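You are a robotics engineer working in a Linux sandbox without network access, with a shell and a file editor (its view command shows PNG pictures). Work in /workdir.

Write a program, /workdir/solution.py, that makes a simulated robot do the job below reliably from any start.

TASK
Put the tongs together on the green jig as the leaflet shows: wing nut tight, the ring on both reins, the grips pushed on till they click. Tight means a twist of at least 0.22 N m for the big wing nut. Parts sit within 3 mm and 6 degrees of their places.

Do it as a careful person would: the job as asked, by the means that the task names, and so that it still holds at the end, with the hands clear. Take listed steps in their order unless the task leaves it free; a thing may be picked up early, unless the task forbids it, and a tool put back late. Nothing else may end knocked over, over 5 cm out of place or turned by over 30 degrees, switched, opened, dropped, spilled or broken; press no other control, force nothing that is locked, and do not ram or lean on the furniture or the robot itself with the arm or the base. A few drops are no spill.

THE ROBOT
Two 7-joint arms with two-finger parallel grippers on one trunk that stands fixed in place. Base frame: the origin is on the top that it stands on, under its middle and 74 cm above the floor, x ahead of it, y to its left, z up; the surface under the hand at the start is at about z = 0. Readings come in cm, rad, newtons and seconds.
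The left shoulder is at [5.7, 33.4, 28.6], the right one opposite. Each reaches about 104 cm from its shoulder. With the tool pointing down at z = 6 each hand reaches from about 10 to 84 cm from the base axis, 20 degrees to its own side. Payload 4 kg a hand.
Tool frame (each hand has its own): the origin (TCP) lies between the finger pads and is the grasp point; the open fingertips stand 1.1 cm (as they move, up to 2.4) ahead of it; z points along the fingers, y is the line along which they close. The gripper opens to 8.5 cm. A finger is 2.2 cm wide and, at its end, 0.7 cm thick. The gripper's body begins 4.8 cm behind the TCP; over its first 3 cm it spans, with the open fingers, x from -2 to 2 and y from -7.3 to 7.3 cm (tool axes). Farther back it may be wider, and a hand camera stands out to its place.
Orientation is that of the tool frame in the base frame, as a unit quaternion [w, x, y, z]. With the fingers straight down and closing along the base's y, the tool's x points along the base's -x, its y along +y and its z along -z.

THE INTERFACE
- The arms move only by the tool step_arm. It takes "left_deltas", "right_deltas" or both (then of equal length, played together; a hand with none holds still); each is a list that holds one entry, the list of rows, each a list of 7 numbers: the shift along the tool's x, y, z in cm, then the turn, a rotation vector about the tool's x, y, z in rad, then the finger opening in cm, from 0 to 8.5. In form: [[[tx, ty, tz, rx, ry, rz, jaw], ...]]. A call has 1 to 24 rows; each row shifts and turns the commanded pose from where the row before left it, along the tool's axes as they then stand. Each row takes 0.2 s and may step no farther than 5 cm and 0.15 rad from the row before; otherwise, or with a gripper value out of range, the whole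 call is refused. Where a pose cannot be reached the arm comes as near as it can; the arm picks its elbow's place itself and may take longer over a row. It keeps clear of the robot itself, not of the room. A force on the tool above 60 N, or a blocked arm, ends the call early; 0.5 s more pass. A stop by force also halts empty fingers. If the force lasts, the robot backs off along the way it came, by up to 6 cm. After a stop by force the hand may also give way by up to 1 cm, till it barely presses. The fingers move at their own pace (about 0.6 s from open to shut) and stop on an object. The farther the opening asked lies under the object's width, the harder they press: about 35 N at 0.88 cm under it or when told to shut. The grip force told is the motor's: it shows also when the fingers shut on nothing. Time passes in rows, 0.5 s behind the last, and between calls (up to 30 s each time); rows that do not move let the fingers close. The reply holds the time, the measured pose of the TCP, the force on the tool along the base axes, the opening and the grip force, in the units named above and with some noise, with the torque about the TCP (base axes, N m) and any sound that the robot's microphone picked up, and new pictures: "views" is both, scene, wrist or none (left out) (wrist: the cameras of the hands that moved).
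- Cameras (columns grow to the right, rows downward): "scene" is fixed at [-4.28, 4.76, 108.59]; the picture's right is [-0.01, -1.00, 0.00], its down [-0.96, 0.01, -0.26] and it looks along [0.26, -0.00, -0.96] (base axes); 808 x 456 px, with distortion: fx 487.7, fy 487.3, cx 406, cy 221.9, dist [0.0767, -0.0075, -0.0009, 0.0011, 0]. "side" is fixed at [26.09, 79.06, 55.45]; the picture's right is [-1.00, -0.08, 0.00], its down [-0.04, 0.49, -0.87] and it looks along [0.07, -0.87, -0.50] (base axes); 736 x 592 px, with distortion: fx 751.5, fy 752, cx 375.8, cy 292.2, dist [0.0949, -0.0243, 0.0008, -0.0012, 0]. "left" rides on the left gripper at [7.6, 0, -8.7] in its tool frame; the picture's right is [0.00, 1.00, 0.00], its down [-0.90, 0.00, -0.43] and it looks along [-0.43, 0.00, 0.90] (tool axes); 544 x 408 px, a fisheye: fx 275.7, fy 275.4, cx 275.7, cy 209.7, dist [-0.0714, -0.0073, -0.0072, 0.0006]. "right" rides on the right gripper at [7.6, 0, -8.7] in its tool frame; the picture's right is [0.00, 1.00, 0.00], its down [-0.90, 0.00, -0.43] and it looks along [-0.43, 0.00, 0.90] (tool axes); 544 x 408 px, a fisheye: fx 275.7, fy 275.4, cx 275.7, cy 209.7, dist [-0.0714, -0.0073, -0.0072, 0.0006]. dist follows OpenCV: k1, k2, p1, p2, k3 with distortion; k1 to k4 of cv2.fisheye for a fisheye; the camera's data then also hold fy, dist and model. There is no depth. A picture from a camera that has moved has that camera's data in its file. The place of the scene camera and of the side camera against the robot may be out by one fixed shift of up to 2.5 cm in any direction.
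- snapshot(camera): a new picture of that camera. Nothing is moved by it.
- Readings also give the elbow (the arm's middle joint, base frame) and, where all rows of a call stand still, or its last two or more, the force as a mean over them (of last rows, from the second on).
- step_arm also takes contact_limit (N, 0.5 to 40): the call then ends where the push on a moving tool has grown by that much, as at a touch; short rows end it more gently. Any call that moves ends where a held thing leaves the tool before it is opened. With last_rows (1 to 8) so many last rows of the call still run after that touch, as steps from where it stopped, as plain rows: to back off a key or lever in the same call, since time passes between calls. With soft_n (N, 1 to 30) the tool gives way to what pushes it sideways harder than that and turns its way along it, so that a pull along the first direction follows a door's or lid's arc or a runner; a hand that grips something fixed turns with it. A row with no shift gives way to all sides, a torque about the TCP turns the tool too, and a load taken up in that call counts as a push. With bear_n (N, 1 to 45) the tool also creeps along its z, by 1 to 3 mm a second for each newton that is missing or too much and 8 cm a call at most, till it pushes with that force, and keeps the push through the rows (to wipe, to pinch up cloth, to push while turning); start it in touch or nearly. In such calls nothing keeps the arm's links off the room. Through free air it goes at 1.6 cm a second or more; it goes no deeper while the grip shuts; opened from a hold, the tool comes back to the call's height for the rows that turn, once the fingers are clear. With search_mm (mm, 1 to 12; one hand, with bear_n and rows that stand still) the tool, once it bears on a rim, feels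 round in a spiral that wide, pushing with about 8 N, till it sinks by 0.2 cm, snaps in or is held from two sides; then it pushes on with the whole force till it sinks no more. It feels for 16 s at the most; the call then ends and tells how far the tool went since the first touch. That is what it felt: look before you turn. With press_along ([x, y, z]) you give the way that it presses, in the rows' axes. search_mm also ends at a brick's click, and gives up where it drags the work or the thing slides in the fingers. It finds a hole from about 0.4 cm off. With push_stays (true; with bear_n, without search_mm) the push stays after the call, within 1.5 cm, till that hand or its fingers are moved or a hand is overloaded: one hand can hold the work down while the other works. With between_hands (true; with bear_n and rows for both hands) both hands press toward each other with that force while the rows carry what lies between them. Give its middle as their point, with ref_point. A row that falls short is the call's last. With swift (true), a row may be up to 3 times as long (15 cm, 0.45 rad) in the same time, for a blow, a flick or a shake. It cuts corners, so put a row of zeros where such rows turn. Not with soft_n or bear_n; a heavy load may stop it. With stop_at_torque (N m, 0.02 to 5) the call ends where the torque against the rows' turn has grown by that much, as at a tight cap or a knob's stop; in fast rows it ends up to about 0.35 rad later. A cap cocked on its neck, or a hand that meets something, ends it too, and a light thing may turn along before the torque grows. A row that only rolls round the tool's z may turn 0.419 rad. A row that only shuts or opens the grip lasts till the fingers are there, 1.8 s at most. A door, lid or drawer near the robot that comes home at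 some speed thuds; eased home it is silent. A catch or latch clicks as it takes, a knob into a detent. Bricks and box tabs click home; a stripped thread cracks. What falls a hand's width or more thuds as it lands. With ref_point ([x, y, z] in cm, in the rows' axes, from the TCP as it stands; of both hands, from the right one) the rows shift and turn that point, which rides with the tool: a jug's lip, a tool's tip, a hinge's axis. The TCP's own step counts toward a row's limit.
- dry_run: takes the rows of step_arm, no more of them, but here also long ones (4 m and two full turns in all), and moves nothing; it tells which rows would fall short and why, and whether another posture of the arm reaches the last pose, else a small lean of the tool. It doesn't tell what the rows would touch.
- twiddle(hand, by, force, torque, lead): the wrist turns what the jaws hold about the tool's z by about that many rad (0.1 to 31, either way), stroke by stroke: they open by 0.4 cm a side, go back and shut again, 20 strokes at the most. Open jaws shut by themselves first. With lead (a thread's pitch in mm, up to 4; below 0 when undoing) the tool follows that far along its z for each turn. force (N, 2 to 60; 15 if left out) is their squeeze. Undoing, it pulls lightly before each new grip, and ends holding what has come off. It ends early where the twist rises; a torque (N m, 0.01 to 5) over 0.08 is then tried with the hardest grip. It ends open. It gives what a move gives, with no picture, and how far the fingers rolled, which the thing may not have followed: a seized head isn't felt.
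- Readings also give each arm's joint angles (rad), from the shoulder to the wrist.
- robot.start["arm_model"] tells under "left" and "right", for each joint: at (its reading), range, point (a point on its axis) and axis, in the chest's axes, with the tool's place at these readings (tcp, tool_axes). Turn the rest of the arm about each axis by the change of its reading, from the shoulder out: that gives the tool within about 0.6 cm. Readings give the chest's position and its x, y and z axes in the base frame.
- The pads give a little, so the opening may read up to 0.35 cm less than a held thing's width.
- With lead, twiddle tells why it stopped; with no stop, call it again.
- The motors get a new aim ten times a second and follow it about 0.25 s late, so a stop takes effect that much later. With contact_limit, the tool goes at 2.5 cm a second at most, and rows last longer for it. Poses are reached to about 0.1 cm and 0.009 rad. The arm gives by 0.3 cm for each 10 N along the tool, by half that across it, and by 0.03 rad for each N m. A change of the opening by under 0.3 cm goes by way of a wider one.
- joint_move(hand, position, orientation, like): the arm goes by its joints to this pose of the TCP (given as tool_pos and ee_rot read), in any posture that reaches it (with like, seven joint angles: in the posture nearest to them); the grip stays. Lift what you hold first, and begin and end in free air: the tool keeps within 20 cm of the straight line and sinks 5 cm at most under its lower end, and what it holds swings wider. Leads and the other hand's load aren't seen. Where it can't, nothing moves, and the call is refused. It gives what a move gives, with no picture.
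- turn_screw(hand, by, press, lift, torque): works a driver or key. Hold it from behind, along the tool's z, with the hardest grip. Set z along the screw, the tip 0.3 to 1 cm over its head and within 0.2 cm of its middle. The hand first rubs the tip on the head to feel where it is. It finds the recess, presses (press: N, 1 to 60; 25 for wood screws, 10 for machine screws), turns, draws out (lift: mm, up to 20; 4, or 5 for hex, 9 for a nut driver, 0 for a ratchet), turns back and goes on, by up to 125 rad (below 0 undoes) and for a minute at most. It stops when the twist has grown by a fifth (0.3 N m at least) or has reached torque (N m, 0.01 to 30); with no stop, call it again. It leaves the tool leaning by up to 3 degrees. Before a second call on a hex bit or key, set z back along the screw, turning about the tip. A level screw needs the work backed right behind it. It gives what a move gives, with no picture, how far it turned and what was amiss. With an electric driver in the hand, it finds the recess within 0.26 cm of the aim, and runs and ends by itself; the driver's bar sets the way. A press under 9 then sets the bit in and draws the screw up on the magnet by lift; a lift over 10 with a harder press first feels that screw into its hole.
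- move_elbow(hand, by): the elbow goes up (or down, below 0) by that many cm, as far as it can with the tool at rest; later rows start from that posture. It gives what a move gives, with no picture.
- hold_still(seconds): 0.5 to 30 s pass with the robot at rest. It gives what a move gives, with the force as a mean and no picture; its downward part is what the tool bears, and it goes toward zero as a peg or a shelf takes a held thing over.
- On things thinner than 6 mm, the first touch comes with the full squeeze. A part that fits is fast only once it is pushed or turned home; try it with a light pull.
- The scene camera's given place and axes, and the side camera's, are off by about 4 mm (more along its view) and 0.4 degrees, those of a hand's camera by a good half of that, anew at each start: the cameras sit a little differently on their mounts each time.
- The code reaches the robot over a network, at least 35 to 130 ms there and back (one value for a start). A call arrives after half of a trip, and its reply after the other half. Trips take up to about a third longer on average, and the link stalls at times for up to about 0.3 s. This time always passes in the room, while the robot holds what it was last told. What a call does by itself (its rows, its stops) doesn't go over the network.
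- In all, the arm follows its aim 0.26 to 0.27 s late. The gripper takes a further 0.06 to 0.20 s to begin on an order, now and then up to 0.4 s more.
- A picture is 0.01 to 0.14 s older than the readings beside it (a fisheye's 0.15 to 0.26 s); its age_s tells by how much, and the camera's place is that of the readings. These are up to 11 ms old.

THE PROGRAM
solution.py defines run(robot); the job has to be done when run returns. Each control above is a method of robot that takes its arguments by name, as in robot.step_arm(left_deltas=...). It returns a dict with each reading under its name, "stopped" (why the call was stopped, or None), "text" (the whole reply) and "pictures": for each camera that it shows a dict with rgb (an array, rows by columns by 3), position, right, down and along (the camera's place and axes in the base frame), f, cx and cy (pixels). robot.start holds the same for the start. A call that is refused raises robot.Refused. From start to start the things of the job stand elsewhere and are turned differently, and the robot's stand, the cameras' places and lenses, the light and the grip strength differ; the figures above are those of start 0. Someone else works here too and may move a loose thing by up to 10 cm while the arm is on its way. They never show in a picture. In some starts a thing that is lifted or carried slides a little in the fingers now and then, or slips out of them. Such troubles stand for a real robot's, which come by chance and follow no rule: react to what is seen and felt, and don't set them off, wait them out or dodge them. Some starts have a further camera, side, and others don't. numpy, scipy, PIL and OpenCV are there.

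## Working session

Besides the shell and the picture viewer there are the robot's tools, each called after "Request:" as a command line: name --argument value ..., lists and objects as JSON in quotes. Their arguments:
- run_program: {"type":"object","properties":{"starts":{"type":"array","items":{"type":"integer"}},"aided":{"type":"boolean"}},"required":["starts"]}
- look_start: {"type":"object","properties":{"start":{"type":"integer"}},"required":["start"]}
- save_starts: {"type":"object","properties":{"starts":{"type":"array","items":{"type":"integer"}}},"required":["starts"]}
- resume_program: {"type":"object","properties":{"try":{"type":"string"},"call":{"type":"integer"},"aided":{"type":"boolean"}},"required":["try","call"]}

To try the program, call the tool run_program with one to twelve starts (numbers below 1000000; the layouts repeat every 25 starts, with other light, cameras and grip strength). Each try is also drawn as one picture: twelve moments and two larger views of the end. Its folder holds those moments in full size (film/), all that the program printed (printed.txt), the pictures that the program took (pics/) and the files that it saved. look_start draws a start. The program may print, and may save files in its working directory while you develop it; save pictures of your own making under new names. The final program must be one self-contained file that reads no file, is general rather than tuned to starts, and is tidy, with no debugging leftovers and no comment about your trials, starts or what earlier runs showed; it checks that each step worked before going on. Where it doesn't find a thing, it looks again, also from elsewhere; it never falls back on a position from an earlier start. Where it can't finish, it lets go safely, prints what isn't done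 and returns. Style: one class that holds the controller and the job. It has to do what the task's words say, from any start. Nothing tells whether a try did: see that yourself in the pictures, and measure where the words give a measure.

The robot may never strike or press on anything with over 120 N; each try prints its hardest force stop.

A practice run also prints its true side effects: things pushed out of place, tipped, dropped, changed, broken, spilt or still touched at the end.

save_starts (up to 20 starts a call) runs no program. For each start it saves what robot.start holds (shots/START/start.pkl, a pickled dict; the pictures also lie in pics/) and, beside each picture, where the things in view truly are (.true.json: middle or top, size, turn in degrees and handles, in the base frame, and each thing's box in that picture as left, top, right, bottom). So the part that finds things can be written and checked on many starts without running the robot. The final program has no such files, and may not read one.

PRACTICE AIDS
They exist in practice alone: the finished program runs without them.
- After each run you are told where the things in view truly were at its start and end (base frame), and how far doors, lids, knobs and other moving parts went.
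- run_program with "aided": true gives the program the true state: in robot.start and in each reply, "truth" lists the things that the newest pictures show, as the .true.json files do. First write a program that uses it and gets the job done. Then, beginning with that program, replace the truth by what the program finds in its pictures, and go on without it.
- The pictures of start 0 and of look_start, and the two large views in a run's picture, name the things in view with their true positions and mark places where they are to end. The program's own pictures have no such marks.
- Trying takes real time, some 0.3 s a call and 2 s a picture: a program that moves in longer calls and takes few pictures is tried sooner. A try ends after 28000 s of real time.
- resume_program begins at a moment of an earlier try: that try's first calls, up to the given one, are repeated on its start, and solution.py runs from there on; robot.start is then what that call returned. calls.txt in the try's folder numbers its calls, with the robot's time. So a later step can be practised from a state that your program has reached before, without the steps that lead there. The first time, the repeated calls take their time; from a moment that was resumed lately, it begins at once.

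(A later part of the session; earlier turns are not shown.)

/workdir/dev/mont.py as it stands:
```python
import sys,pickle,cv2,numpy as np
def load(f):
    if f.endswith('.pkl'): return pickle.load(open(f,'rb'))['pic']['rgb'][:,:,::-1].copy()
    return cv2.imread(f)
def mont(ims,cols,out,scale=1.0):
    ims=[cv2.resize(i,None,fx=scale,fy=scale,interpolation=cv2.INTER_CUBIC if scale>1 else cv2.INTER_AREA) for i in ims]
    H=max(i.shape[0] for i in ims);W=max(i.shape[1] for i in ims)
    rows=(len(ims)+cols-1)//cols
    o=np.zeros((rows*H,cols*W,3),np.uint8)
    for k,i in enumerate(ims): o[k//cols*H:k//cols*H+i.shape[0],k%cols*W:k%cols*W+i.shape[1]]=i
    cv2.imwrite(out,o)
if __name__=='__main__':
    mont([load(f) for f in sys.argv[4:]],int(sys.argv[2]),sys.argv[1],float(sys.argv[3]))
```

Request:
run_program --starts '[1]' --aided true

```text
start 1: the program ran to its end; ended at 291 s after 245 calls; force stops 0; side effects: none; picture: runs/004_start1/film.png
truly, at the start (base frame, cm): pivot bolt middle [40.5, 17.0, 2.2], turned 108.0 degrees; grooved tong half middle [18.6, -9.3, 2.6], turned -119.0 degrees; brass washer middle [36.8, 31.2, 2.3], turned -112.0 degrees; grooved tong half middle [23.9, -7.6, 2.6], turned 124.0 degrees; steel washer middle [34.5, 25.6, 2.3], turned -112.0 degrees; rein ring middle [49.2, 9.3, 1.0], turned -179.0 degrees; big wing nut middle [36.5, -20.7, 1.1], turned 66.0 degrees; wooden grip middle [27.4, -47.6, 1.1], turned -78.0 degrees; wooden grip middle [39.6, -38.2, 1.1], turned -103.0 degrees; leaflet middle [67.2, -13.1, 13.3], turned -93.0 degrees; peg board middle [35.6, 28.4, 1.4], turned -112.0 degrees; tong rest middle [20.8, -6.9, 1.1], turned -72.0 degrees
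truly, at the end (base frame, cm): pivot bolt middle [40.5, 17.0, 2.2], turned 108.0 degrees; grooved tong half middle [18.6, -9.3, 2.6], turned -119.0 degrees; brass washer middle [36.8, 31.2, 2.3], turned -112.0 degrees; grooved tong half middle [23.9, -7.6, 2.6], turned 124.0 degrees; steel washer middle [34.5, 25.6, 2.3], turned -112.0 degrees; rein ring middle [49.2, 9.3, 1.0], turned -179.0 degrees; big wing nut middle [36.5, -20.7, 1.1], turned 66.0 degrees; wooden grip middle [27.4, -47.6, 1.1], turned -78.0 degrees; wooden grip middle [39.6, -38.2, 1.1], turned -103.0 degrees; peg board middle [35.6, 28.4, 1.4], turned -112.0 degrees; tong rest middle [20.8, -6.9, 1.1], turned -72.0 degrees; leaflet middle [67.2, -13.1, 13.3], turned -93.0 degrees
09, -1.395, 2.03, 1.344, 0.84, 2.328]
left goal [43.6 17.  15. ] at [43.68 17.2  15.25] angerr 0.0057 F [-0.2, 0.2, -0.5] w 8.5 q [-0.257, 1.049, -1.201, 1.426, 0.611, 1.588, 2.183]
left goal [43.6  17.    5.87] at [43.49 16.87  5.92] angerr 0.0041 F [0.2, 0.5, 0.3] w 8.5 q [-0.236, 1.176, -1.112, 1.503, 0.712, 1.412, 2.173]
left goal [43.51 16.86 15.  ] at [43.71 16.9  15.04] angerr 0.0034 F [0.4, -0.2, -0.5] w 8.5 q [-0.253, 1.051, -1.201, 1.428, 0.613, 1.578, 2.185]
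left goal [38.7 17.  15. ] at [38.62 16.86 14.67] angerr 0.0056 F [-0.1, -0.3, -0.7] w 8.5 q [0.035, 0.429, -0.988, 2.482, 1.625, 0.812, 0.782]
left goal [38.7  17.    6.62] at [38.87 16.75  9.44] angerr 0.0066 F [0.3, 0.7, 0.1] w 8.5 q [-0.03, 1.166, -1.501, 2.534, 1.751, 1.681, 0.642]
left goal [38.88 16.76 15.  ] at [38.78 16.95 14.82] angerr 0.0 F [-0.4, 0.2, 0.5] w 8.5 q [-0.127, 1.033, -1.681, 2.475, 1.574, 1.642, 0.78]
left goal [40.2  17.93 15.  ] at [40.29 17.9  15.16] angerr 0.0066 F [0.6, -0.4, 0.1] w 8.5 q [-0.606, 1.559, -2.128, 2.201, 1.377, 1.611, 2.766]
left goal [40.2  17.93  6.86] at [40.21 17.98  6.91] angerr 0.005 F [0.4, -0.7, 0.4] w 8.5 q [-0.628, 1.738, -1.965, 2.292, 1.597, 1.583, 2.772]
left goal [40.22 17.98 15.  ] at [40.28 17.65 15.09] angerr 0.002 F [-0.6, 0.0, -0.4] w 8.5 q [-0.597, 1.553, -2.121, 2.204, 1.384, 1.607, 2.744]
left goal [38.47 27.24 15.  ] at [38.48 27.59 14.83] angerr 0.0087 F [-0.2, -1.0, -0.9] w 8.5 q [-0.487, 1.176, -1.52, 1.71, 0.859, 1.772, 2.314]
left goal [38.47 27.24  5.87] at [38.2  27.23  5.8 ] angerr 0.0041 F [0.2, 0.7, 0.8] w 8.5 q [-0.456, 1.318, -1.403, 1.782, 1.009, 1.648, 2.269]
left goal [38.22 27.25 15.  ] at [38.33 27.25 14.8 ] angerr 0.002 F [0.3, -0.1, 0.4] w 8.5 q [-0.473, 1.173, -1.517, 1.714, 0.857, 1.77, 2.302]
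left goal [34.34 28.91 15.  ] at [35.38 28.5  15.03] angerr 0.3016 F [-0.2, -0.5, -0.8] w 8.5 q [-0.983, 1.028, -1.937, 2.534, 1.374, 1.197, 1.824]
left goal [34.34 28.91  6.  ] at [35.39 28.49 15.02] angerr 0.3039 F [0.5, -0.5, 0.2] w 8.5 q [-0.983, 1.03, -1.937, 2.532, 1.374, 1.197, 1.824]
left goal [35.39 28.49 15.02] at [35.39 28.49 15.02] angerr 0.0 F [0.3, 0.7, 0.6] w 8.5 q [-0.983, 1.03, -1.937, 2.532, 1.374, 1.197, 1.824]
left goal [35.97 29.3  15.  ] at [35.84 28.94 15.  ] angerr 0.46 F [-0.5, 0.3, 0.6] w 8.5 q [-0.703, 1.826, -2.524, 2.215, 1.157, 2.049, 3.06]
left goal [35.97 29.3   6.86] at [35.79 28.89 14.95] angerr 0.4528 F [0.3, -0.2, -0.1] w 8.5 q [-0.702, 1.826, -2.522, 2.215, 1.157, 2.051, 3.065]
```

```bash
cd /workdir; head -16 runs/004_start1/printed.txt; awk '{for(i=1;i<=NF;i++) if($i=="angerr" && $(i+1)>0.03) print}' runs/004_start1/printed.txt | cut -c1-200; python3 - <<'EOF'
import sys; sys.path.insert(0,'/workdir/dev')
from mont import *
d='/workdir/runs/004_start1/'
ims=[load(d+f'{k}.pkl')[::-1,::-1][110:310,120:420] for k in ('j3','j4','j5','j9','j13','n0','n1','n2','g0','g1','g2','r1')]
mont(ims,3,'/tmp/a.png',2)
EOF
```

```text
[ 43.69 -14.32  27.36]
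[ 43.69 -14.32  27.37]
after 9 [ 34.8  -14.29  27.29]
[ 34.82 -14.3   27.27] [0.0, 0.0, 1.0, 0.0]
[ 34.83 -14.3   27.27] [0.0, 0.0, 1.0, 0.0]
[ 34.83 -14.3   27.27] [0.0, 0.0, 1.0, 0.0]
[ 34.83 -14.3   27.27] [0.0, 0.0, 1.0, 0.0]
[ 34.83 -14.3   27.27] [0.0, 0.0, 1.0, 0.0]
[ 34.83 -14.3   27.27] [0.0, 0.0, 1.0, 0.0]
[ 34.8  -14.29  27.39] [0.0, 0.0, 1.0, 0.0]
[ 34.79 -14.18  27.37] [0.0, 0.0, 1.0, 0.0]
[ 34.8  -14.19  27.37] [0.0, 0.0, 1.0, 0.0]
[ 34.71 -14.16  27.39] [0.0, 0.0, 1.0, 0.0]
after 9 [ 34.93 -14.2   18.41]
[ 34.93 -14.2   18.43] [0.0, 0.0, 1.0, 0.0]
left goal [35. 40. 28.] at [35.07 39.9  28.02] angerr 0.0049 F [0.7, -0.7, 0.0] w 8.5 q [-1.508, 0.255, -1.497, 1.909, 0.267, 1.222, 3.063]
right goal [ 38.24 -37.89  15.  ] at [ 38.52 -37.93  14.86] angerr 0.0435 F [-0.9, 0.2, -0.5] w 8.52 q [-1.185, 0.56, -1.506, 2.529, 1.548, 0.738, 1.403]
right goal [ 38.24 -37.89   5.86] at [ 38.64 -37.92  14.68] angerr 0.0436 F [0.6, 1.0, -0.3] w 8.52 q [-1.176, 0.569, -1.496, 2.529, 1.56, 0.742, 1.395]
right goal [ 21.87 -20.22  15.  ] at [ 23.12 -19.82  15.11] angerr 0.2651 F [-0.3, 0.5, 1.0] w 8.52 q [-0.511, -0.106, -1.14, 2.527, -0.077, 0.487, -0.257]
right goal [ 21.87 -20.22   6.47] at [ 23.17 -19.82  15.09] angerr 0.2648 F [-0.7, 0.9, 0.0] w 8.52 q [-0.719, -0.187, -1.253, 2.527, -0.274, 0.511, -0.002]
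right goal [18.47 -9.76 15.  ] at [ 22.37 -17.92  15.34] angerr 0.2245 F [0.3, -0.1, 1.0] w 8.52 q [-0.581, -0.209, -1.248, 2.529, -0.246, 0.485, -0.161]
right goal [18.47 -9.76  6.47] at [ 22.34 -17.64  15.19] angerr 0.2241 F [-0.9, -0.7, 0.0] w 8.52 q [-0.571, -0.169, -1.283, 2.527, -0.161, 0.464, -0.276]
left goal [37.61 -6.44 15.  ] at [37.46 -5.62 15.  ] angerr 0.8119 F [-0.5, 0.1, -0.2] w 8.5 q [0.342, 1.511, -2.021, 1.534, 1.536, 2.044, 3.054]
left goal [37.61 -6.44 11.4 ] at [37.36 -5.63 14.97] angerr 0.8046 F [-0.8, 0.1, 0.6] w 8.5 q [0.342, 1.511, -2.019, 1.538, 1.534, 2.044, 3.06]
left goal [34.34 28.91 15.  ] at [35.38 28.5  15.03] angerr 0.3016 F [-0.2, -0.5, -0.8] w 8.5 q [-0.983, 1.028, -1.937, 2.534, 1.374, 1.197, 1.824]
left goal [34.34 28.91  6.  ] at [35.39 28.49 15.02] angerr 0.3039 F [0.5, -0.5, 0.2] w 8.5 q [-0.983, 1.03, -1.937, 2.532, 1.374, 1.197, 1.824]
left goal [35.97 29.3  15.  ] at [35.84 28.94 15.  ] angerr 0.46 F [-0.5, 0.3, 0.6] w 8.5 q [-0.703, 1.826, -2.524, 2.215, 1.157, 2.049, 3.06]
left goal [35.97 29.3   6.86] at [35.79 28.89 14.95] angerr 0.4528 F [0.3, -0.2, -0.1] w 8.5 q [-0.702, 1.826, -2.522, 2.215, 1.157, 2.051, 3.065]
```

View /tmp/a.png

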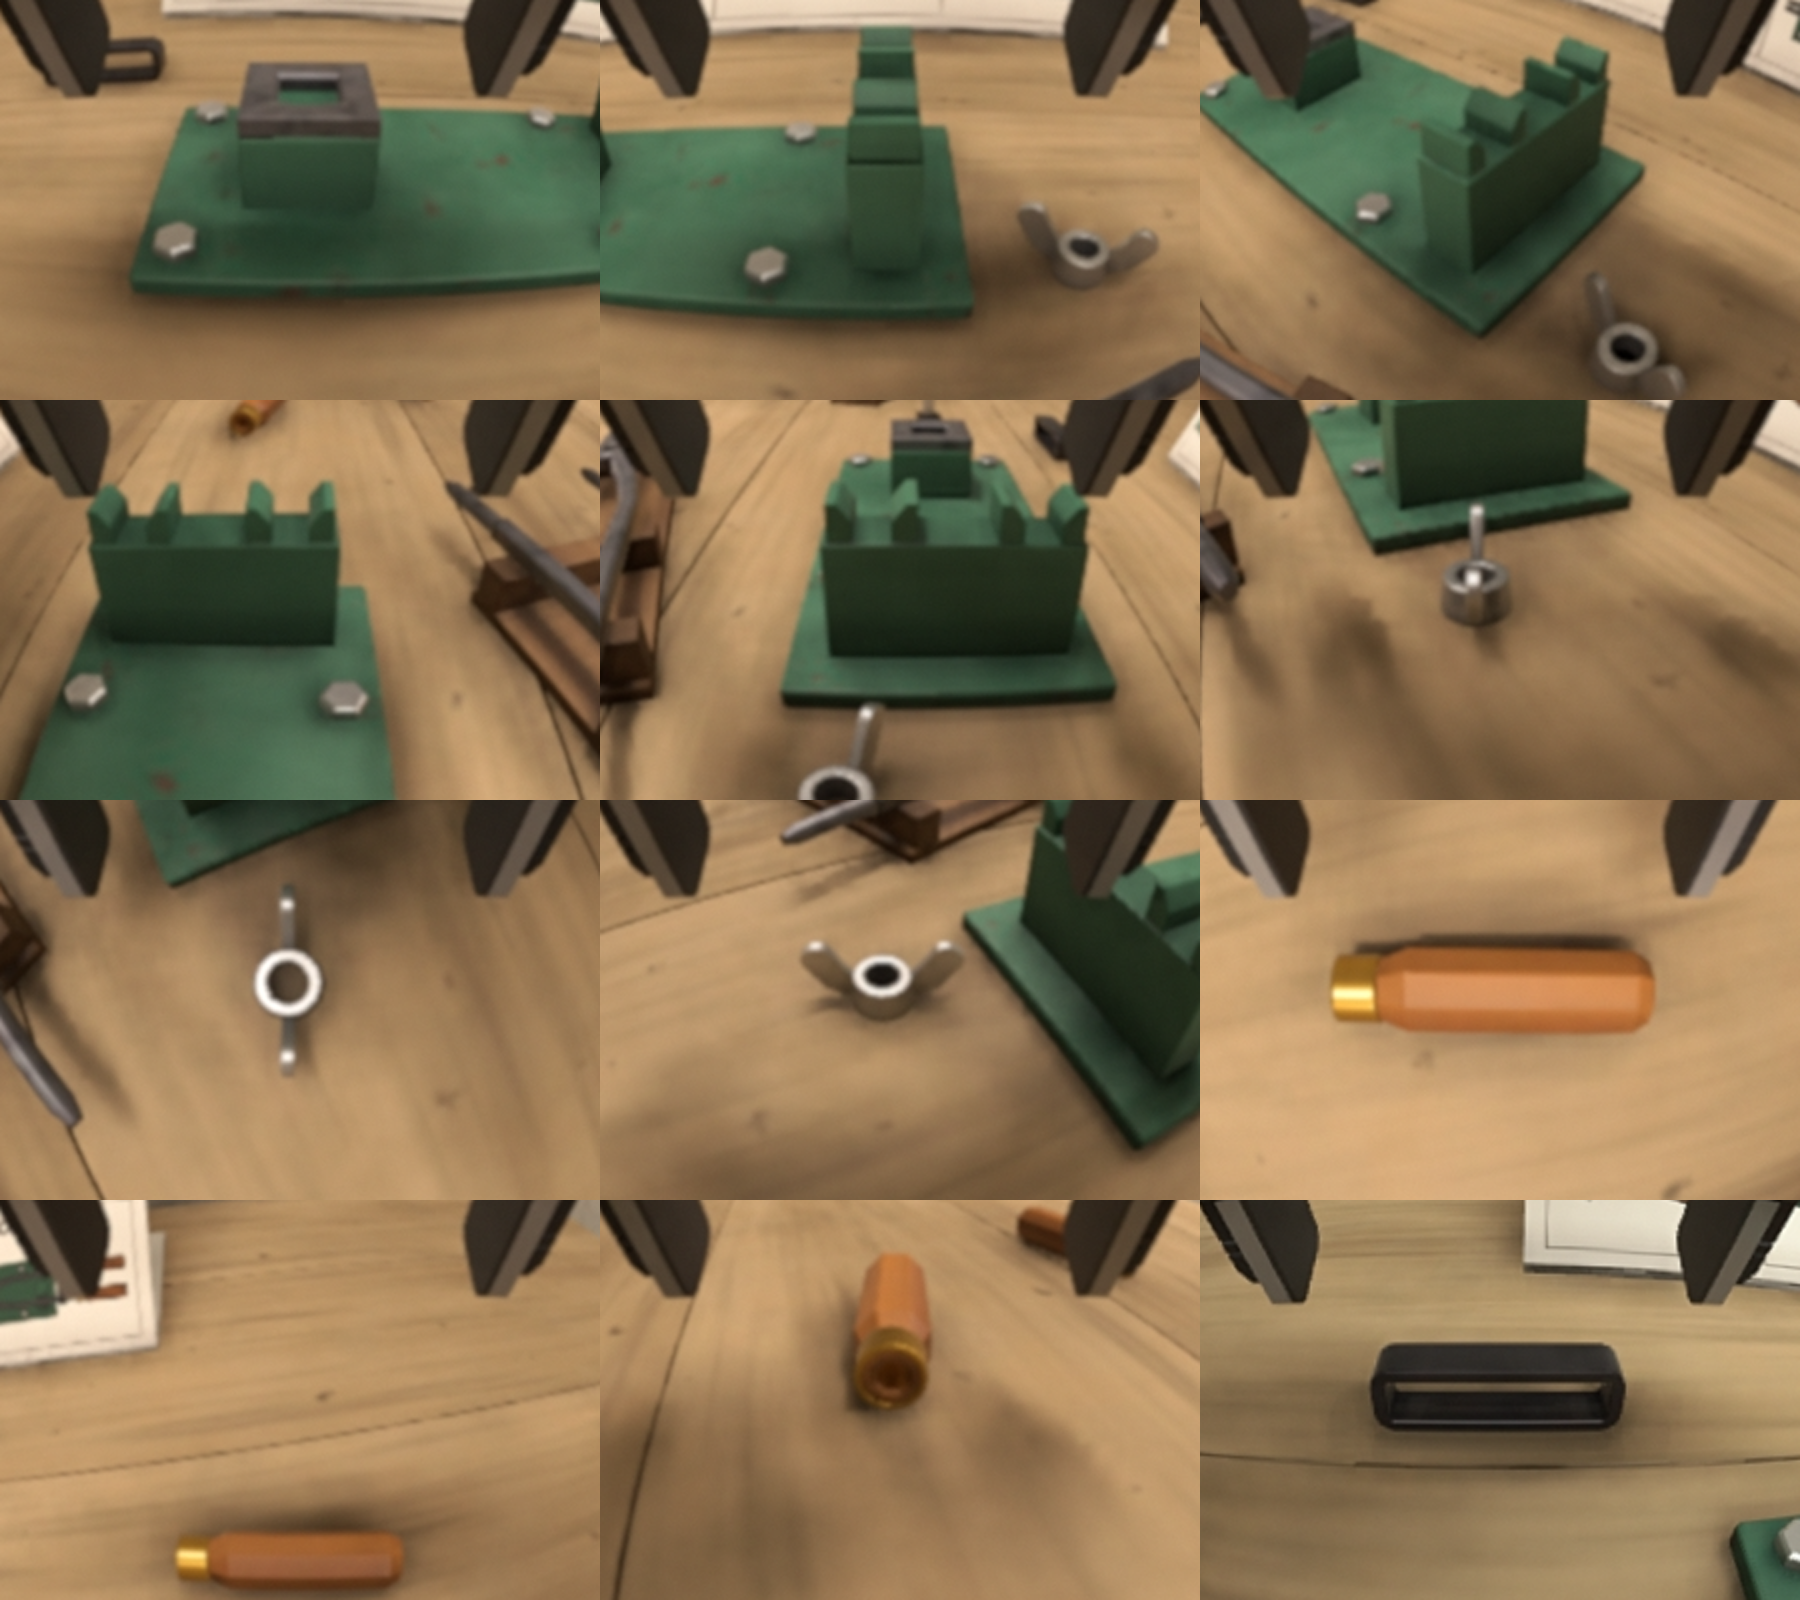

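```bash
cd /workdir; cat > dev/cam.py <<'EOF'
import pickle,numpy as np,cv2
from scipy.spatial.transform import Rotation as Rot
def rotv(v): return Rot.from_rotvec(v).as_matrix()
def rz(a): return rotv([0,0,a])
class V:
    def __init__(s,pic,cal=np.zeros(6)):
        s.pic=pic; s.rgb=pic['rgb']; s.K=np.array([pic['f'],pic['fy']]); s.c=np.array([pic['cx'],pic['cy']]); s.d=np.array(pic['dist']); s.fish=pic['model']=='fisheye'
        s.R0=Rot.from_matrix(np.array([pic['right'],pic['down'],pic['along']]).T).as_matrix(); s.p0=np.array(pic['position'],float); s.setcal(cal)
    def setcal(s,cal): s.R=s.R0@rotv(cal[3:6]); s.p=s.p0+s.R0@cal[:3]; return s
    def proj(s,P):
        q=(np.asarray(P,float)-s.p)@s.R
        if s.fish:
            r=np.hypot(q[...,0],q[...,1])+1e-12; t=np.arctan2(r,q[...,2]); t2=t*t; k=s.d
            td=t*(1+t2*(k[0]+t2*(k[1]+t2*(k[2]+t2*k[3]))))
            return q[...,:2]*(td/r)[...,None]*s.K+s.c
        x,y=q[...,0]/q[...,2],q[...,1]/q[...,2]; r2=x*x+y*y; k1,k2,p1,p2,k3=s.d
        g=1+r2*(k1+r2*(k2+r2*k3))
        return np.stack([x*g+2*p1*x*y+p2*(r2+2*x*x),y*g+p1*(r2+2*y*y)+2*p2*x*y],-1)*s.K+s.c
    def ray(s,uv):
        uv=np.asarray(uv,float).reshape(-1,1,2); K=np.array([[s.K[0],0,s.c[0]],[0,s.K[1],s.c[1]],[0,0,1]])
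        n=(cv2.fisheye.undistortPoints if s.fish else cv2.undistortPoints)(uv,K,s.d).reshape(-1,2)
        d=np.c_[n,np.ones(len(n))]@s.R.T
        return d/np.linalg.norm(d,axis=1)[:,None]
    def onz(s,uv,z):
        d=s.ray(uv); return s.p+d*((z-s.p[2])/d[:,2])[:,None]
    def plane(s,o,ex,ey,xr,yr,res):
        X,Y=np.meshgrid(np.arange(xr[0],xr[1],res),np.arange(yr[0],yr[1],res))
        uv=s.proj(np.asarray(o)+X[...,None]*np.asarray(ex)+Y[...,None]*np.asarray(ey)).astype(np.float32)
        return cv2.remap(s.rgb,uv[...,0],uv[...,1],cv2.INTER_CUBIC)
def lv(f,cal=np.zeros(6)):
    d=pickle.load(open(f,'rb')); v=V(d['pic'],cal); v.r=d['r']; v.last=d['last']; return v
def grid(im,xr,yr,res,step=1.0):
    im=im.copy(); ov=im.copy()
    for x in np.arange(np.ceil(xr[0]/step)*step,xr[1],step):
        c=int(round((x-xr[0])/res)); cv2.line(ov,(c,0),(c,im.shape[0]),(0,255,255),1); cv2.putText(im,'%g'%round(x,2),(c+2,10),0,.35,(255,255,0),1)
    for y in np.arange(np.ceil(yr[0]/step)*step,yr[1],step):
        c=int(round((y-yr[0])/res)); cv2.line(ov,(0,c),(im.shape[1],c),(0,255,255),1); cv2.putText(im,'%g'%round(y,2),(2,c-2),0,.35,(255,255,0),1)
    return cv2.addWeighted(im,.7,ov,.3,0)
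EOF
python3 - <<'EOF'
import sys; sys.path.insert(0,'/workdir/dev')
from cam import *; from mont import mont
d='/workdir/runs/004_start1/'
ims=[]
for k in ('j0','j1','j7','j11'):
    v=lv(d+k+'.pkl'); xr=(-8,20);yr=(-44,-30)
    ims.append(grid(v.plane([0,0,0.9],[0,-1,0],[-1,0,0],xr,yr,.035),xr,yr,.035,2)[:,:,::-1])
mont(ims,2,'/tmp/a.png')
EOF
```

```text
(no output)
```

View /tmp/a.png

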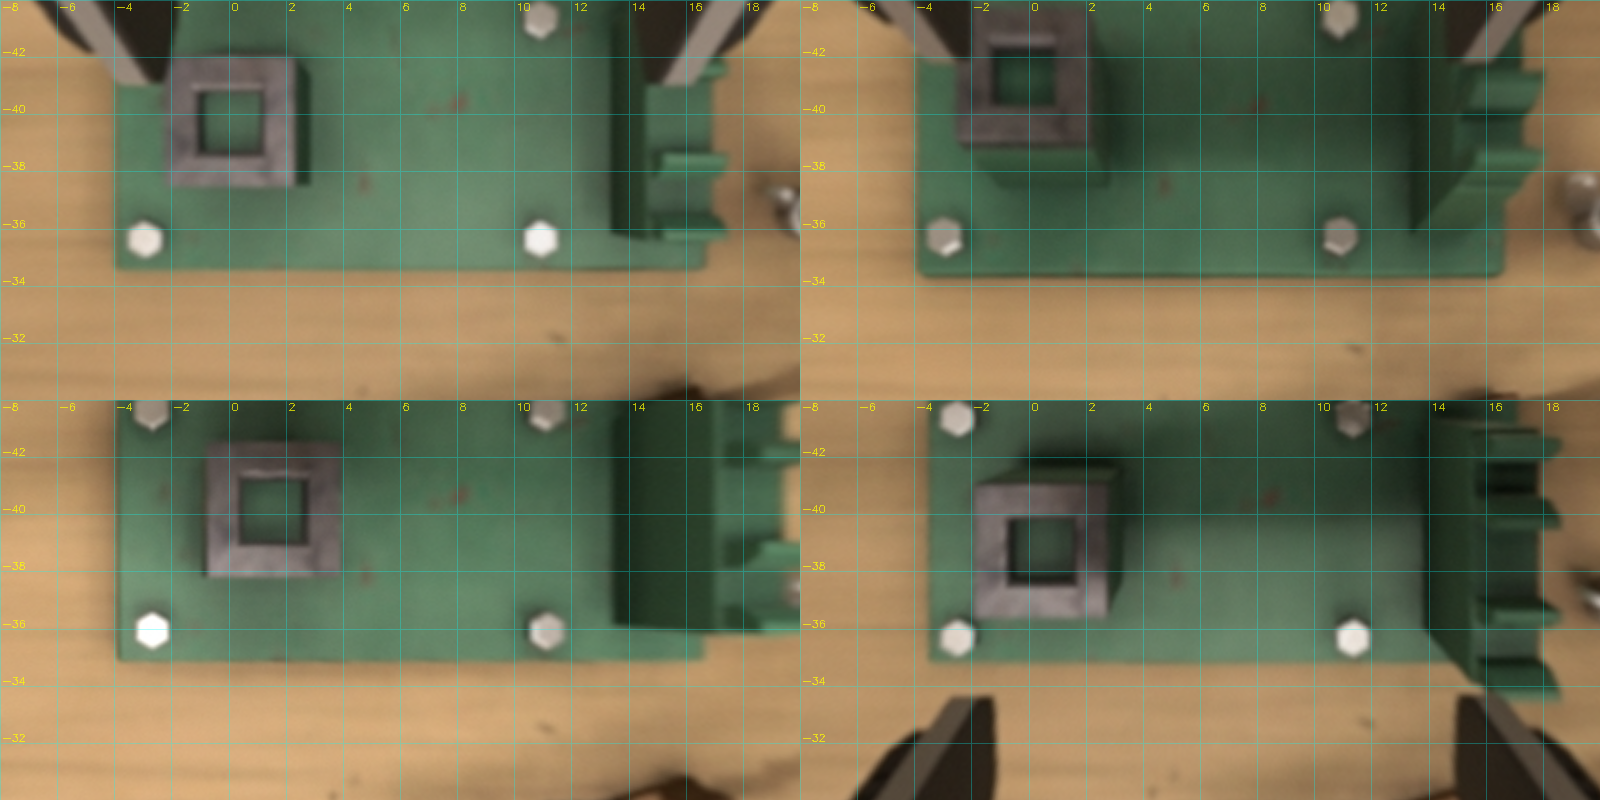

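```bash
cd /workdir; cat > dev/meas.py <<'EOF'
from cam import *
from scipy.spatial import ConvexHull
from scipy.optimize import least_squares
def box(x0,x1,y0,y1,z0,z1): return np.array([[x,y,z] for x in(x0,x1) for y in(y0,y1) for z in(z0,z1)],float)
def prism(r,z0,z1,n=24,c=(0,0),ph=0):
    a=np.arange(n)*2*np.pi/n+ph
    return np.array([[c[0]+r*np.cos(t),c[1]+r*np.sin(t),z] for z in(z0,z1) for t in a])
def seg(a,b,n=8):
    t=(np.arange(n)+.5)/n; a=np.array(a,float);b=np.array(b,float)
    return np.c_[a+t[:,None]*(b-a),np.tile((b-a)/np.linalg.norm(b-a),(n,1))]
def loop(P,n=8): return np.vstack([seg(P[i],P[(i+1)%len(P)],n) for i in range(len(P))])
def rect(x0,x1,y0,y1,z,n=8): return loop([[x0,y0,z],[x1,y0,z],[x1,y1,z],[x0,y1,z]],n)
def circ(r,z,c=(0,0),n=24):
    a=np.arange(n)*2*np.pi/n
    return np.c_[c[0]+r*np.cos(a),c[1]+r*np.sin(a),np.full(n,z),-np.sin(a),np.cos(a),np.zeros(n)]
def boxedges(x0,x1,y0,y1,z0,z1,n=6,bottom=True):
    e=[rect(x0,x1,y0,y1,z1,n)]+[seg([x,y,z0],[x,y,z1],n) for x in(x0,x1) for y in(y0,y1)]
    if bottom: e.append(rect(x0,x1,y0,y1,z0,n))
    return np.vstack(e)
def hidden(P,cam,solids,eps=.04):
    h=np.zeros(len(P),bool)
    for S in solids:
        E=ConvexHull(S).equations; a=P@E[:,:3].T+E[:,3]+eps; b=(cam-P)@E[:,:3].T
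        with np.errstate(all='ignore'): t=-a/b
        lo=np.where(b<0,t,-np.inf).max(1); hi=np.where(b>0,t,np.inf).min(1)
        h|=(np.maximum(lo,0)<np.minimum(hi,1))
    return h
def fingermask(uv): return ((uv[:,1]>243)&((uv[:,0]<195)|(uv[:,0]>358)))|(uv[:,1]>355)|(uv[:,1]<5)|(uv[:,0]<5)|(uv[:,0]>538)|(np.hypot(uv[:,0]-275,uv[:,1]-209)>255)
def feat(v):
    if not hasattr(v,'F'):
        l=np.log(v.rgb.astype(np.float32)+10)
        v.F=np.dstack([.4*l.mean(2),l[...,0]-l[...,1],.8*(l[...,0]-l[...,2])]).astype(np.float32)
    return v.F
def search(v,uv,n,W):
    s=np.arange(-W-1,W+1.01,.25); q=(uv[:,None]+s[None,:,None]*n[:,None]).astype(np.float32)
    pr=cv2.remap(feat(v),q[...,0],q[...,1],cv2.INTER_CUBIC)
    g=np.linalg.norm(pr[:,8:]-pr[:,:-8],axis=2); s=s[4:-4]
    pk=np.zeros_like(g); pk[:,1:-1]=g[:,1:-1]*((g[:,1:-1]>=g[:,2:])&(g[:,1:-1]>=g[:,:-2]))
    i=(pk*np.exp(-.5*(s/W)**2)).argmax(1); return s[i],pk[np.arange(len(i)),i]
def fit(views,model,par,free,Ws=(6,4,3,2,2),calfree=True,verbose=True):
    """par: dict incl. x,y,yaw ; views carry .key for calibration"""
    def world(p):
        E,S=model(p); R=rz(p['yaw']); o=np.array([p['x'],p['y'],p.get('z',0)])
        return E[:,:3]@R.T+o,E[:,3:]@R.T,[s@R.T+o for s in S]
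    def cal(p,v): return np.array([p.get(f'{v.key}{i}',0) for i in range(6)])
    for W in Ws:
        P,T,S=world(par); obs=[]
        for v in views:
            v.setcal(cal(par,v)); uv=v.proj(P); t=v.proj(P+.01*T)-uv; t/=np.linalg.norm(t,axis=1)[:,None]; n=t[:,::-1]*[1,-1]
            ok=~hidden(P,v.p,S)&~fingermask(uv); i=np.where(ok)[0]
            s,g=search(v,uv[i],n[i],W); k=g>.06; i=i[k]
            obs.append((i,uv[i]+s[k,None]*n[i],n[i],np.minimum(g[k]/.25,1)))
        def res(x):
            p=dict(par,**dict(zip(free,x))); E=model(p)[0]; P=E[:,:3]@rz(p['yaw']).T+[p['x'],p['y'],p.get('z',0)]
            return np.concatenate([((v.setcal(cal(p,v)).proj(P[i])-q)*n).sum(1)*w for v,(i,q,n,w) in zip(views,obs)]+[.3*(x-x0)])
        x0=np.array([par.get(k,0) for k in free],float)
        o=least_squares(res,x0,loss='cauchy',f_scale=W/5,max_nfev=12); par=dict(par,**dict(zip(free,o.x)))
    if verbose: print('med',np.median(np.abs(o.fun)).round(3),len(o.fun),{k:round(float(par[k]),4 if k[-1] in '345' or k=='yaw' else 3) for k in free})
    P,T,S=world(par); ims=[]
    for v in views:
        v.setcal(cal(par,v)); uv=v.proj(P); ok=~hidden(P,v.p,S)
        ims.append(overlay(v,uv[ok]))
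    return par,ims
def overlay(v,uv,size=(600,420)):
    g=uv[~fingermask(uv)]; lo=g.min(0)-8; hi=g.max(0)+8; c=(lo+hi)/2; k=min(size[0]/(hi-lo)[0],size[1]/(hi-lo)[1],8)
    M=np.array([[-k,0,size[0]/2+k*c[0]],[0,-k,size[1]/2+k*c[1]]])
    im=cv2.warpAffine(np.ascontiguousarray(v.rgb[:,:,::-1]),M,size,flags=cv2.INTER_CUBIC)
    for p in uv@M[:,:2].T+M[:,2]: cv2.circle(im,tuple(np.round(p*8).astype(int).tolist()),8,(255,0,255),-1,cv2.LINE_AA,3)
    return im
def lvs(d,names,key):
    vs=[lv(d+k+'.pkl') for k in names]
    for v in vs: v.key=key
    return vs
EOF
cat > dev/m_jig.py <<'EOF'
from meas import *; from mont import mont
def jig(p):
    g=lambda k:p[k]
    E=[rect(g('x0'),g('x1'),-g('w'),g('w'),g('pz'),20),rect(g('x0'),g('x1'),-g('w'),g('w'),0,20)]
    S=[box(g('x0'),g('x1'),-g('w'),g('w'),0,g('pz'))]
    b=g('b'); E.append(boxedges(-b,b,-b,b,g('pz'),g('bz'),10)); S.append(box(-b,b,-b,b,0,g('bz')))
    E.append(rect(-b,b,-b,b,g('rimz'),10)); k=g('k'); E.append(rect(-k,k,-k,k,g('bz'),8))
    for x in (g('hxa'),g('hxb')):
        for y in (-g('hy'),g('hy')):
            E.append(loop(prism(g('hr'),0,g('hz'),6,(x,y),np.pi/6)[6:],2)); S.append(prism(g('hr'),0,g('hz'),6,(x,y),np.pi/6))
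    c=(g('ca'),g('cb'),-g('cw'),g('cw'),g('pz'),g('cz')); E.append(boxedges(*c,8)); S.append(box(*c))
    return np.vstack(E),S
if __name__=='__main__':
    d='/workdir/runs/004_start1/'
    vs=lvs(d,['j0','j1','j7','j11','j6','j10','j12','j14'],'R')
    par=dict(x=39.55,y=-0.85,yaw=-np.pi/2,x0=-4.55,x1=15.8,w=4.9,pz=.6,b=2,bz=3.0,rimz=2.5,k=1.0,hxa=-3.5,hxb=10.3,hy=3.85,hr=.6,hz=.95,ca=12.6,cb=14.6,cw=3.6,cz=3.6,R0=.2,R1=.1)
    C=[f'R{i}' for i in range(6)]
    par,ims=fit(vs,jig,par,['x','y','yaw']+C,(8,6,4))
    allp=[k for k in par if k[0]!='R']
    par,ims=fit(vs,jig,par,allp+C,(8,6,4,3))
    vs=lvs(d,['j%d'%i for i in range(15)],'R')+lvs(d,['lj0','lj1','lj3'],'L')
    par,ims=fit(vs[-3:],jig,par,[f'L{i}' for i in range(6)],(8,6,4,3))
    par,ims=fit(vs,jig,par,allp+C+[f'L{i}' for i in range(6)],(4,3,2,2))
    pickle.dump(par,open('/workdir/dev/jig1.par','wb'))
    mont([ims[i] for i in (3,8,13,5,9,15)],3,'/tmp/a.png')
EOF
cd dev; time python3 m_jig.py
```

```text
med 0.706 2323 {'x': 39.644, 'y': -1.019, 'yaw': -1.5885, 'R0': -0.177, 'R1': -1.009, 'R2': 0.518, 'R3': -0.046, 'R4': -0.002, 'R5': 0.021}
med 0.303 2477 {'x': 39.593, 'y': -0.739, 'yaw': -1.5581, 'x0': -5.216, 'x1': 16.838, 'w': 5.248, 'pz': 0.386, 'b': 2.132, 'bz': 3.796, 'rimz': 3.793, 'k': 0.977, 'hxa': -3.914, 'hxb': 10.569, 'hy': 4.029, 'hr': 0.766, 'hz': 1.008, 'ca': 13.302, 'cb': 15.305, 'cw': 3.856, 'cz': 4.398, 'R0': -0.348, 'R1': -0.079, 'R2': -1.041, 'R3': -0.0053, 'R4': 0.005, 'R5': -0.0102}
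med 0.539 944 {'L0': 0.13, 'L1': 0.335, 'L2': -0.758, 'L3': 0.0004, 'L4': -0.0012, 'L5': -0.0117}
med 0.323 4822 {'x': 39.532, 'y': -1.064, 'yaw': -1.5678, 'x0': -4.928, 'x1': 15.916, 'w': 4.953, 'pz': 0.582, 'b': 2.003, 'bz': 3.815, 'rimz': 3.842, 'k': 0.896, 'hxa': -3.709, 'hxb': 10.006, 'hy': 3.809, 'hr': 0.728, 'hz': 1.133, 'ca': 12.56, 'cb': 14.446, 'cw': 3.625, 'cz': 4.414, 'R0': -0.276, 'R1': -0.05, 'R2': -0.002, 'R3': -0.0057, 'R4': 0.0022, 'R5': -0.0023, 'L0': 0.176, 'L1': 0.351, 'L2': 0.25, 'L3': 0.0004, 'L4': -0.0037, 'L5': -0.0028}
real	0m23.720s
user	0m30.765s
sys	0m0.505s
```

View /tmp/a.png

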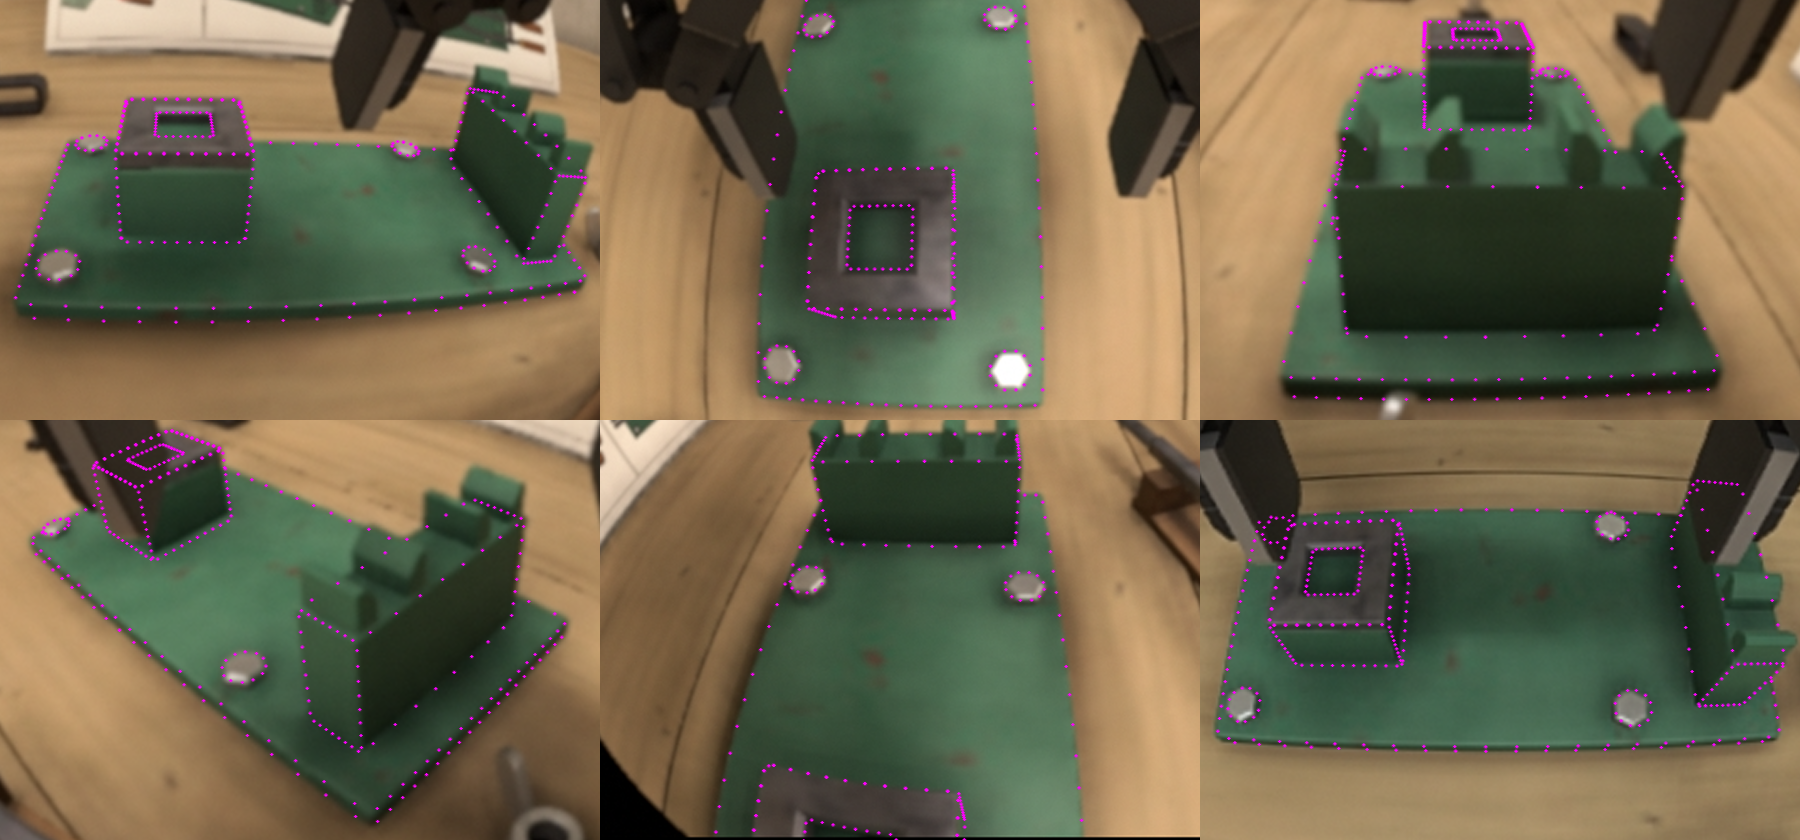

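```bash
cd /workdir/dev; python3 - <<'EOF'
import re
s=open('meas.py').read()
a=s.index('def feat(v):'); b=s.index('def fit(')
s=s[:a]+'''def feat(v):
    if not hasattr(v,'F'):
        l=v.rgb.astype(np.float32)
        v.F=np.dstack([l.mean(2),2.5*(l[...,0]-l[...,1]),2*(l[...,0]-l[...,2])]).astype(np.float32)
    return v.F
def search(v,uv,n,W):
    s=np.arange(-W-1,W+1.01,.25); q=(uv[:,None]+s[None,:,None]*n[:,None]).astype(np.float32)
    pr=cv2.remap(feat(v),q[...,0],q[...,1],cv2.INTER_CUBIC)
    g=np.linalg.norm(pr[:,8:]-pr[:,:-8],axis=2)/(pr[:,:,0].mean(1,keepdims=True)+20)*.4; s=s[4:-4]
    pk=np.zeros_like(g); pk[:,1:-1]=g[:,1:-1]*((g[:,1:-1]>=g[:,2:])&(g[:,1:-1]>=g[:,:-2]))
    i=(pk*np.exp(-.5*(s/W)**2)).argmax(1); return s[i],pk[np.arange(len(i)),i]
'''+s[b:]
open('meas.py','w').write(s)
EOF
cat > m2.py <<'EOF'
from m_jig import *
d='/workdir/runs/004_start1/'
par=pickle.load(open('jig1.par','rb')); par['rimz']=3.2; par['hr']=.69
vs=lvs(d,['j%d'%i for i in range(15)],'R')+lvs(d,['lj0','lj1','lj3'],'L')
par,ims=fit(vs,jig,par,list(par),(3,2,2,1.5))
pickle.dump(par,open('jig1.par','wb'))
cal=np.array([par[f'R{i}'] for i in range(6)])
o=np.array([par['x'],par['y'],0]); R=rz(par['yaw'])
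ims=[]
v=lv(d+'j13.pkl',cal); xr=(-4.5,4.5); yr=(-6.5,-3.5)
ims.append(grid(v.plane(o+R@[14.5,0,0],R[:,1],[0,0,-1],xr,yr,.011),xr,yr,.011,.5)[:,:,::-1])
v=lv(d+'j9.pkl',cal)
ims.append(grid(v.plane(o+R@[12.5,0,0],R[:,1],[0,0,-1],xr,yr,.011),xr,yr,.011,.5)[:,:,::-1])
v=lv(d+'j8.pkl',cal); xr=(-4.5,4.5); yr=(-1.5,1.5)
ims.append(grid(v.plane(o+[0,0,3.8],R[:,1],R[:,0],xr,yr,.011),xr,yr,.011,.5)[:,:,::-1])
v=lv(d+'j3.pkl',cal); xr=(-4.5,4.5); yr=(-5,-2)
ims.append(grid(v.plane(o+R@[0,0.9,0],R[:,0],[0,0,-1],xr,yr,.011),xr,yr,.011,.5)[:,:,::-1])
mont(ims,2,'/tmp/a.png')
T=np.array([20.8,-6.9,0]); R=rz(np.radians(-72))
ims=[]
for k,z,xr in (('t1',3.0,(-16,-1)),('t6',3.0,(-4,11)),('t5',3.0,(4,19))):
    v=lv(d+k+'.pkl',cal); yr=(-7,7)
    ims.append(grid(v.plane(T+[0,0,z],R[:,0],-R[:,1],xr,yr,.025),xr,yr,.025,1)[:,:,::-1])
for k in ('t2','t8','t9'):
    ims.append(cv2.resize(lv(d+k+'.pkl').rgb[::-1,::-1,::-1][120:300,170:370],None,fx=3,fy=3,interpolation=cv2.INTER_CUBIC))
mont(ims,3,'/tmp/b.png')
EOF
python3 m2.py
```

```text
med 0.252 4216 {'x': 39.534, 'y': -1.052, 'yaw': -1.5682, 'x0': -4.936, 'x1': 15.966, 'w': 4.952, 'pz': 0.665, 'b': 1.985, 'bz': 3.857, 'rimz': 3.363, 'k': 0.936, 'hxa': -3.695, 'hxb': 10.013, 'hy': 3.819, 'hr': 0.673, 'hz': 1.148, 'ca': 12.564, 'cb': 14.484, 'cw': 3.664, 'cz': 4.479, 'R0': -0.249, 'R1': -0.035, 'R2': -0.018, 'R3': -0.0048, 'R4': 0.0011, 'R5': -0.002, 'L0': 0.233, 'L1': 0.454, 'L2': 0.196, 'L3': 0.0044, 'L4': -0.0069, 'L5': -0.0033}
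```

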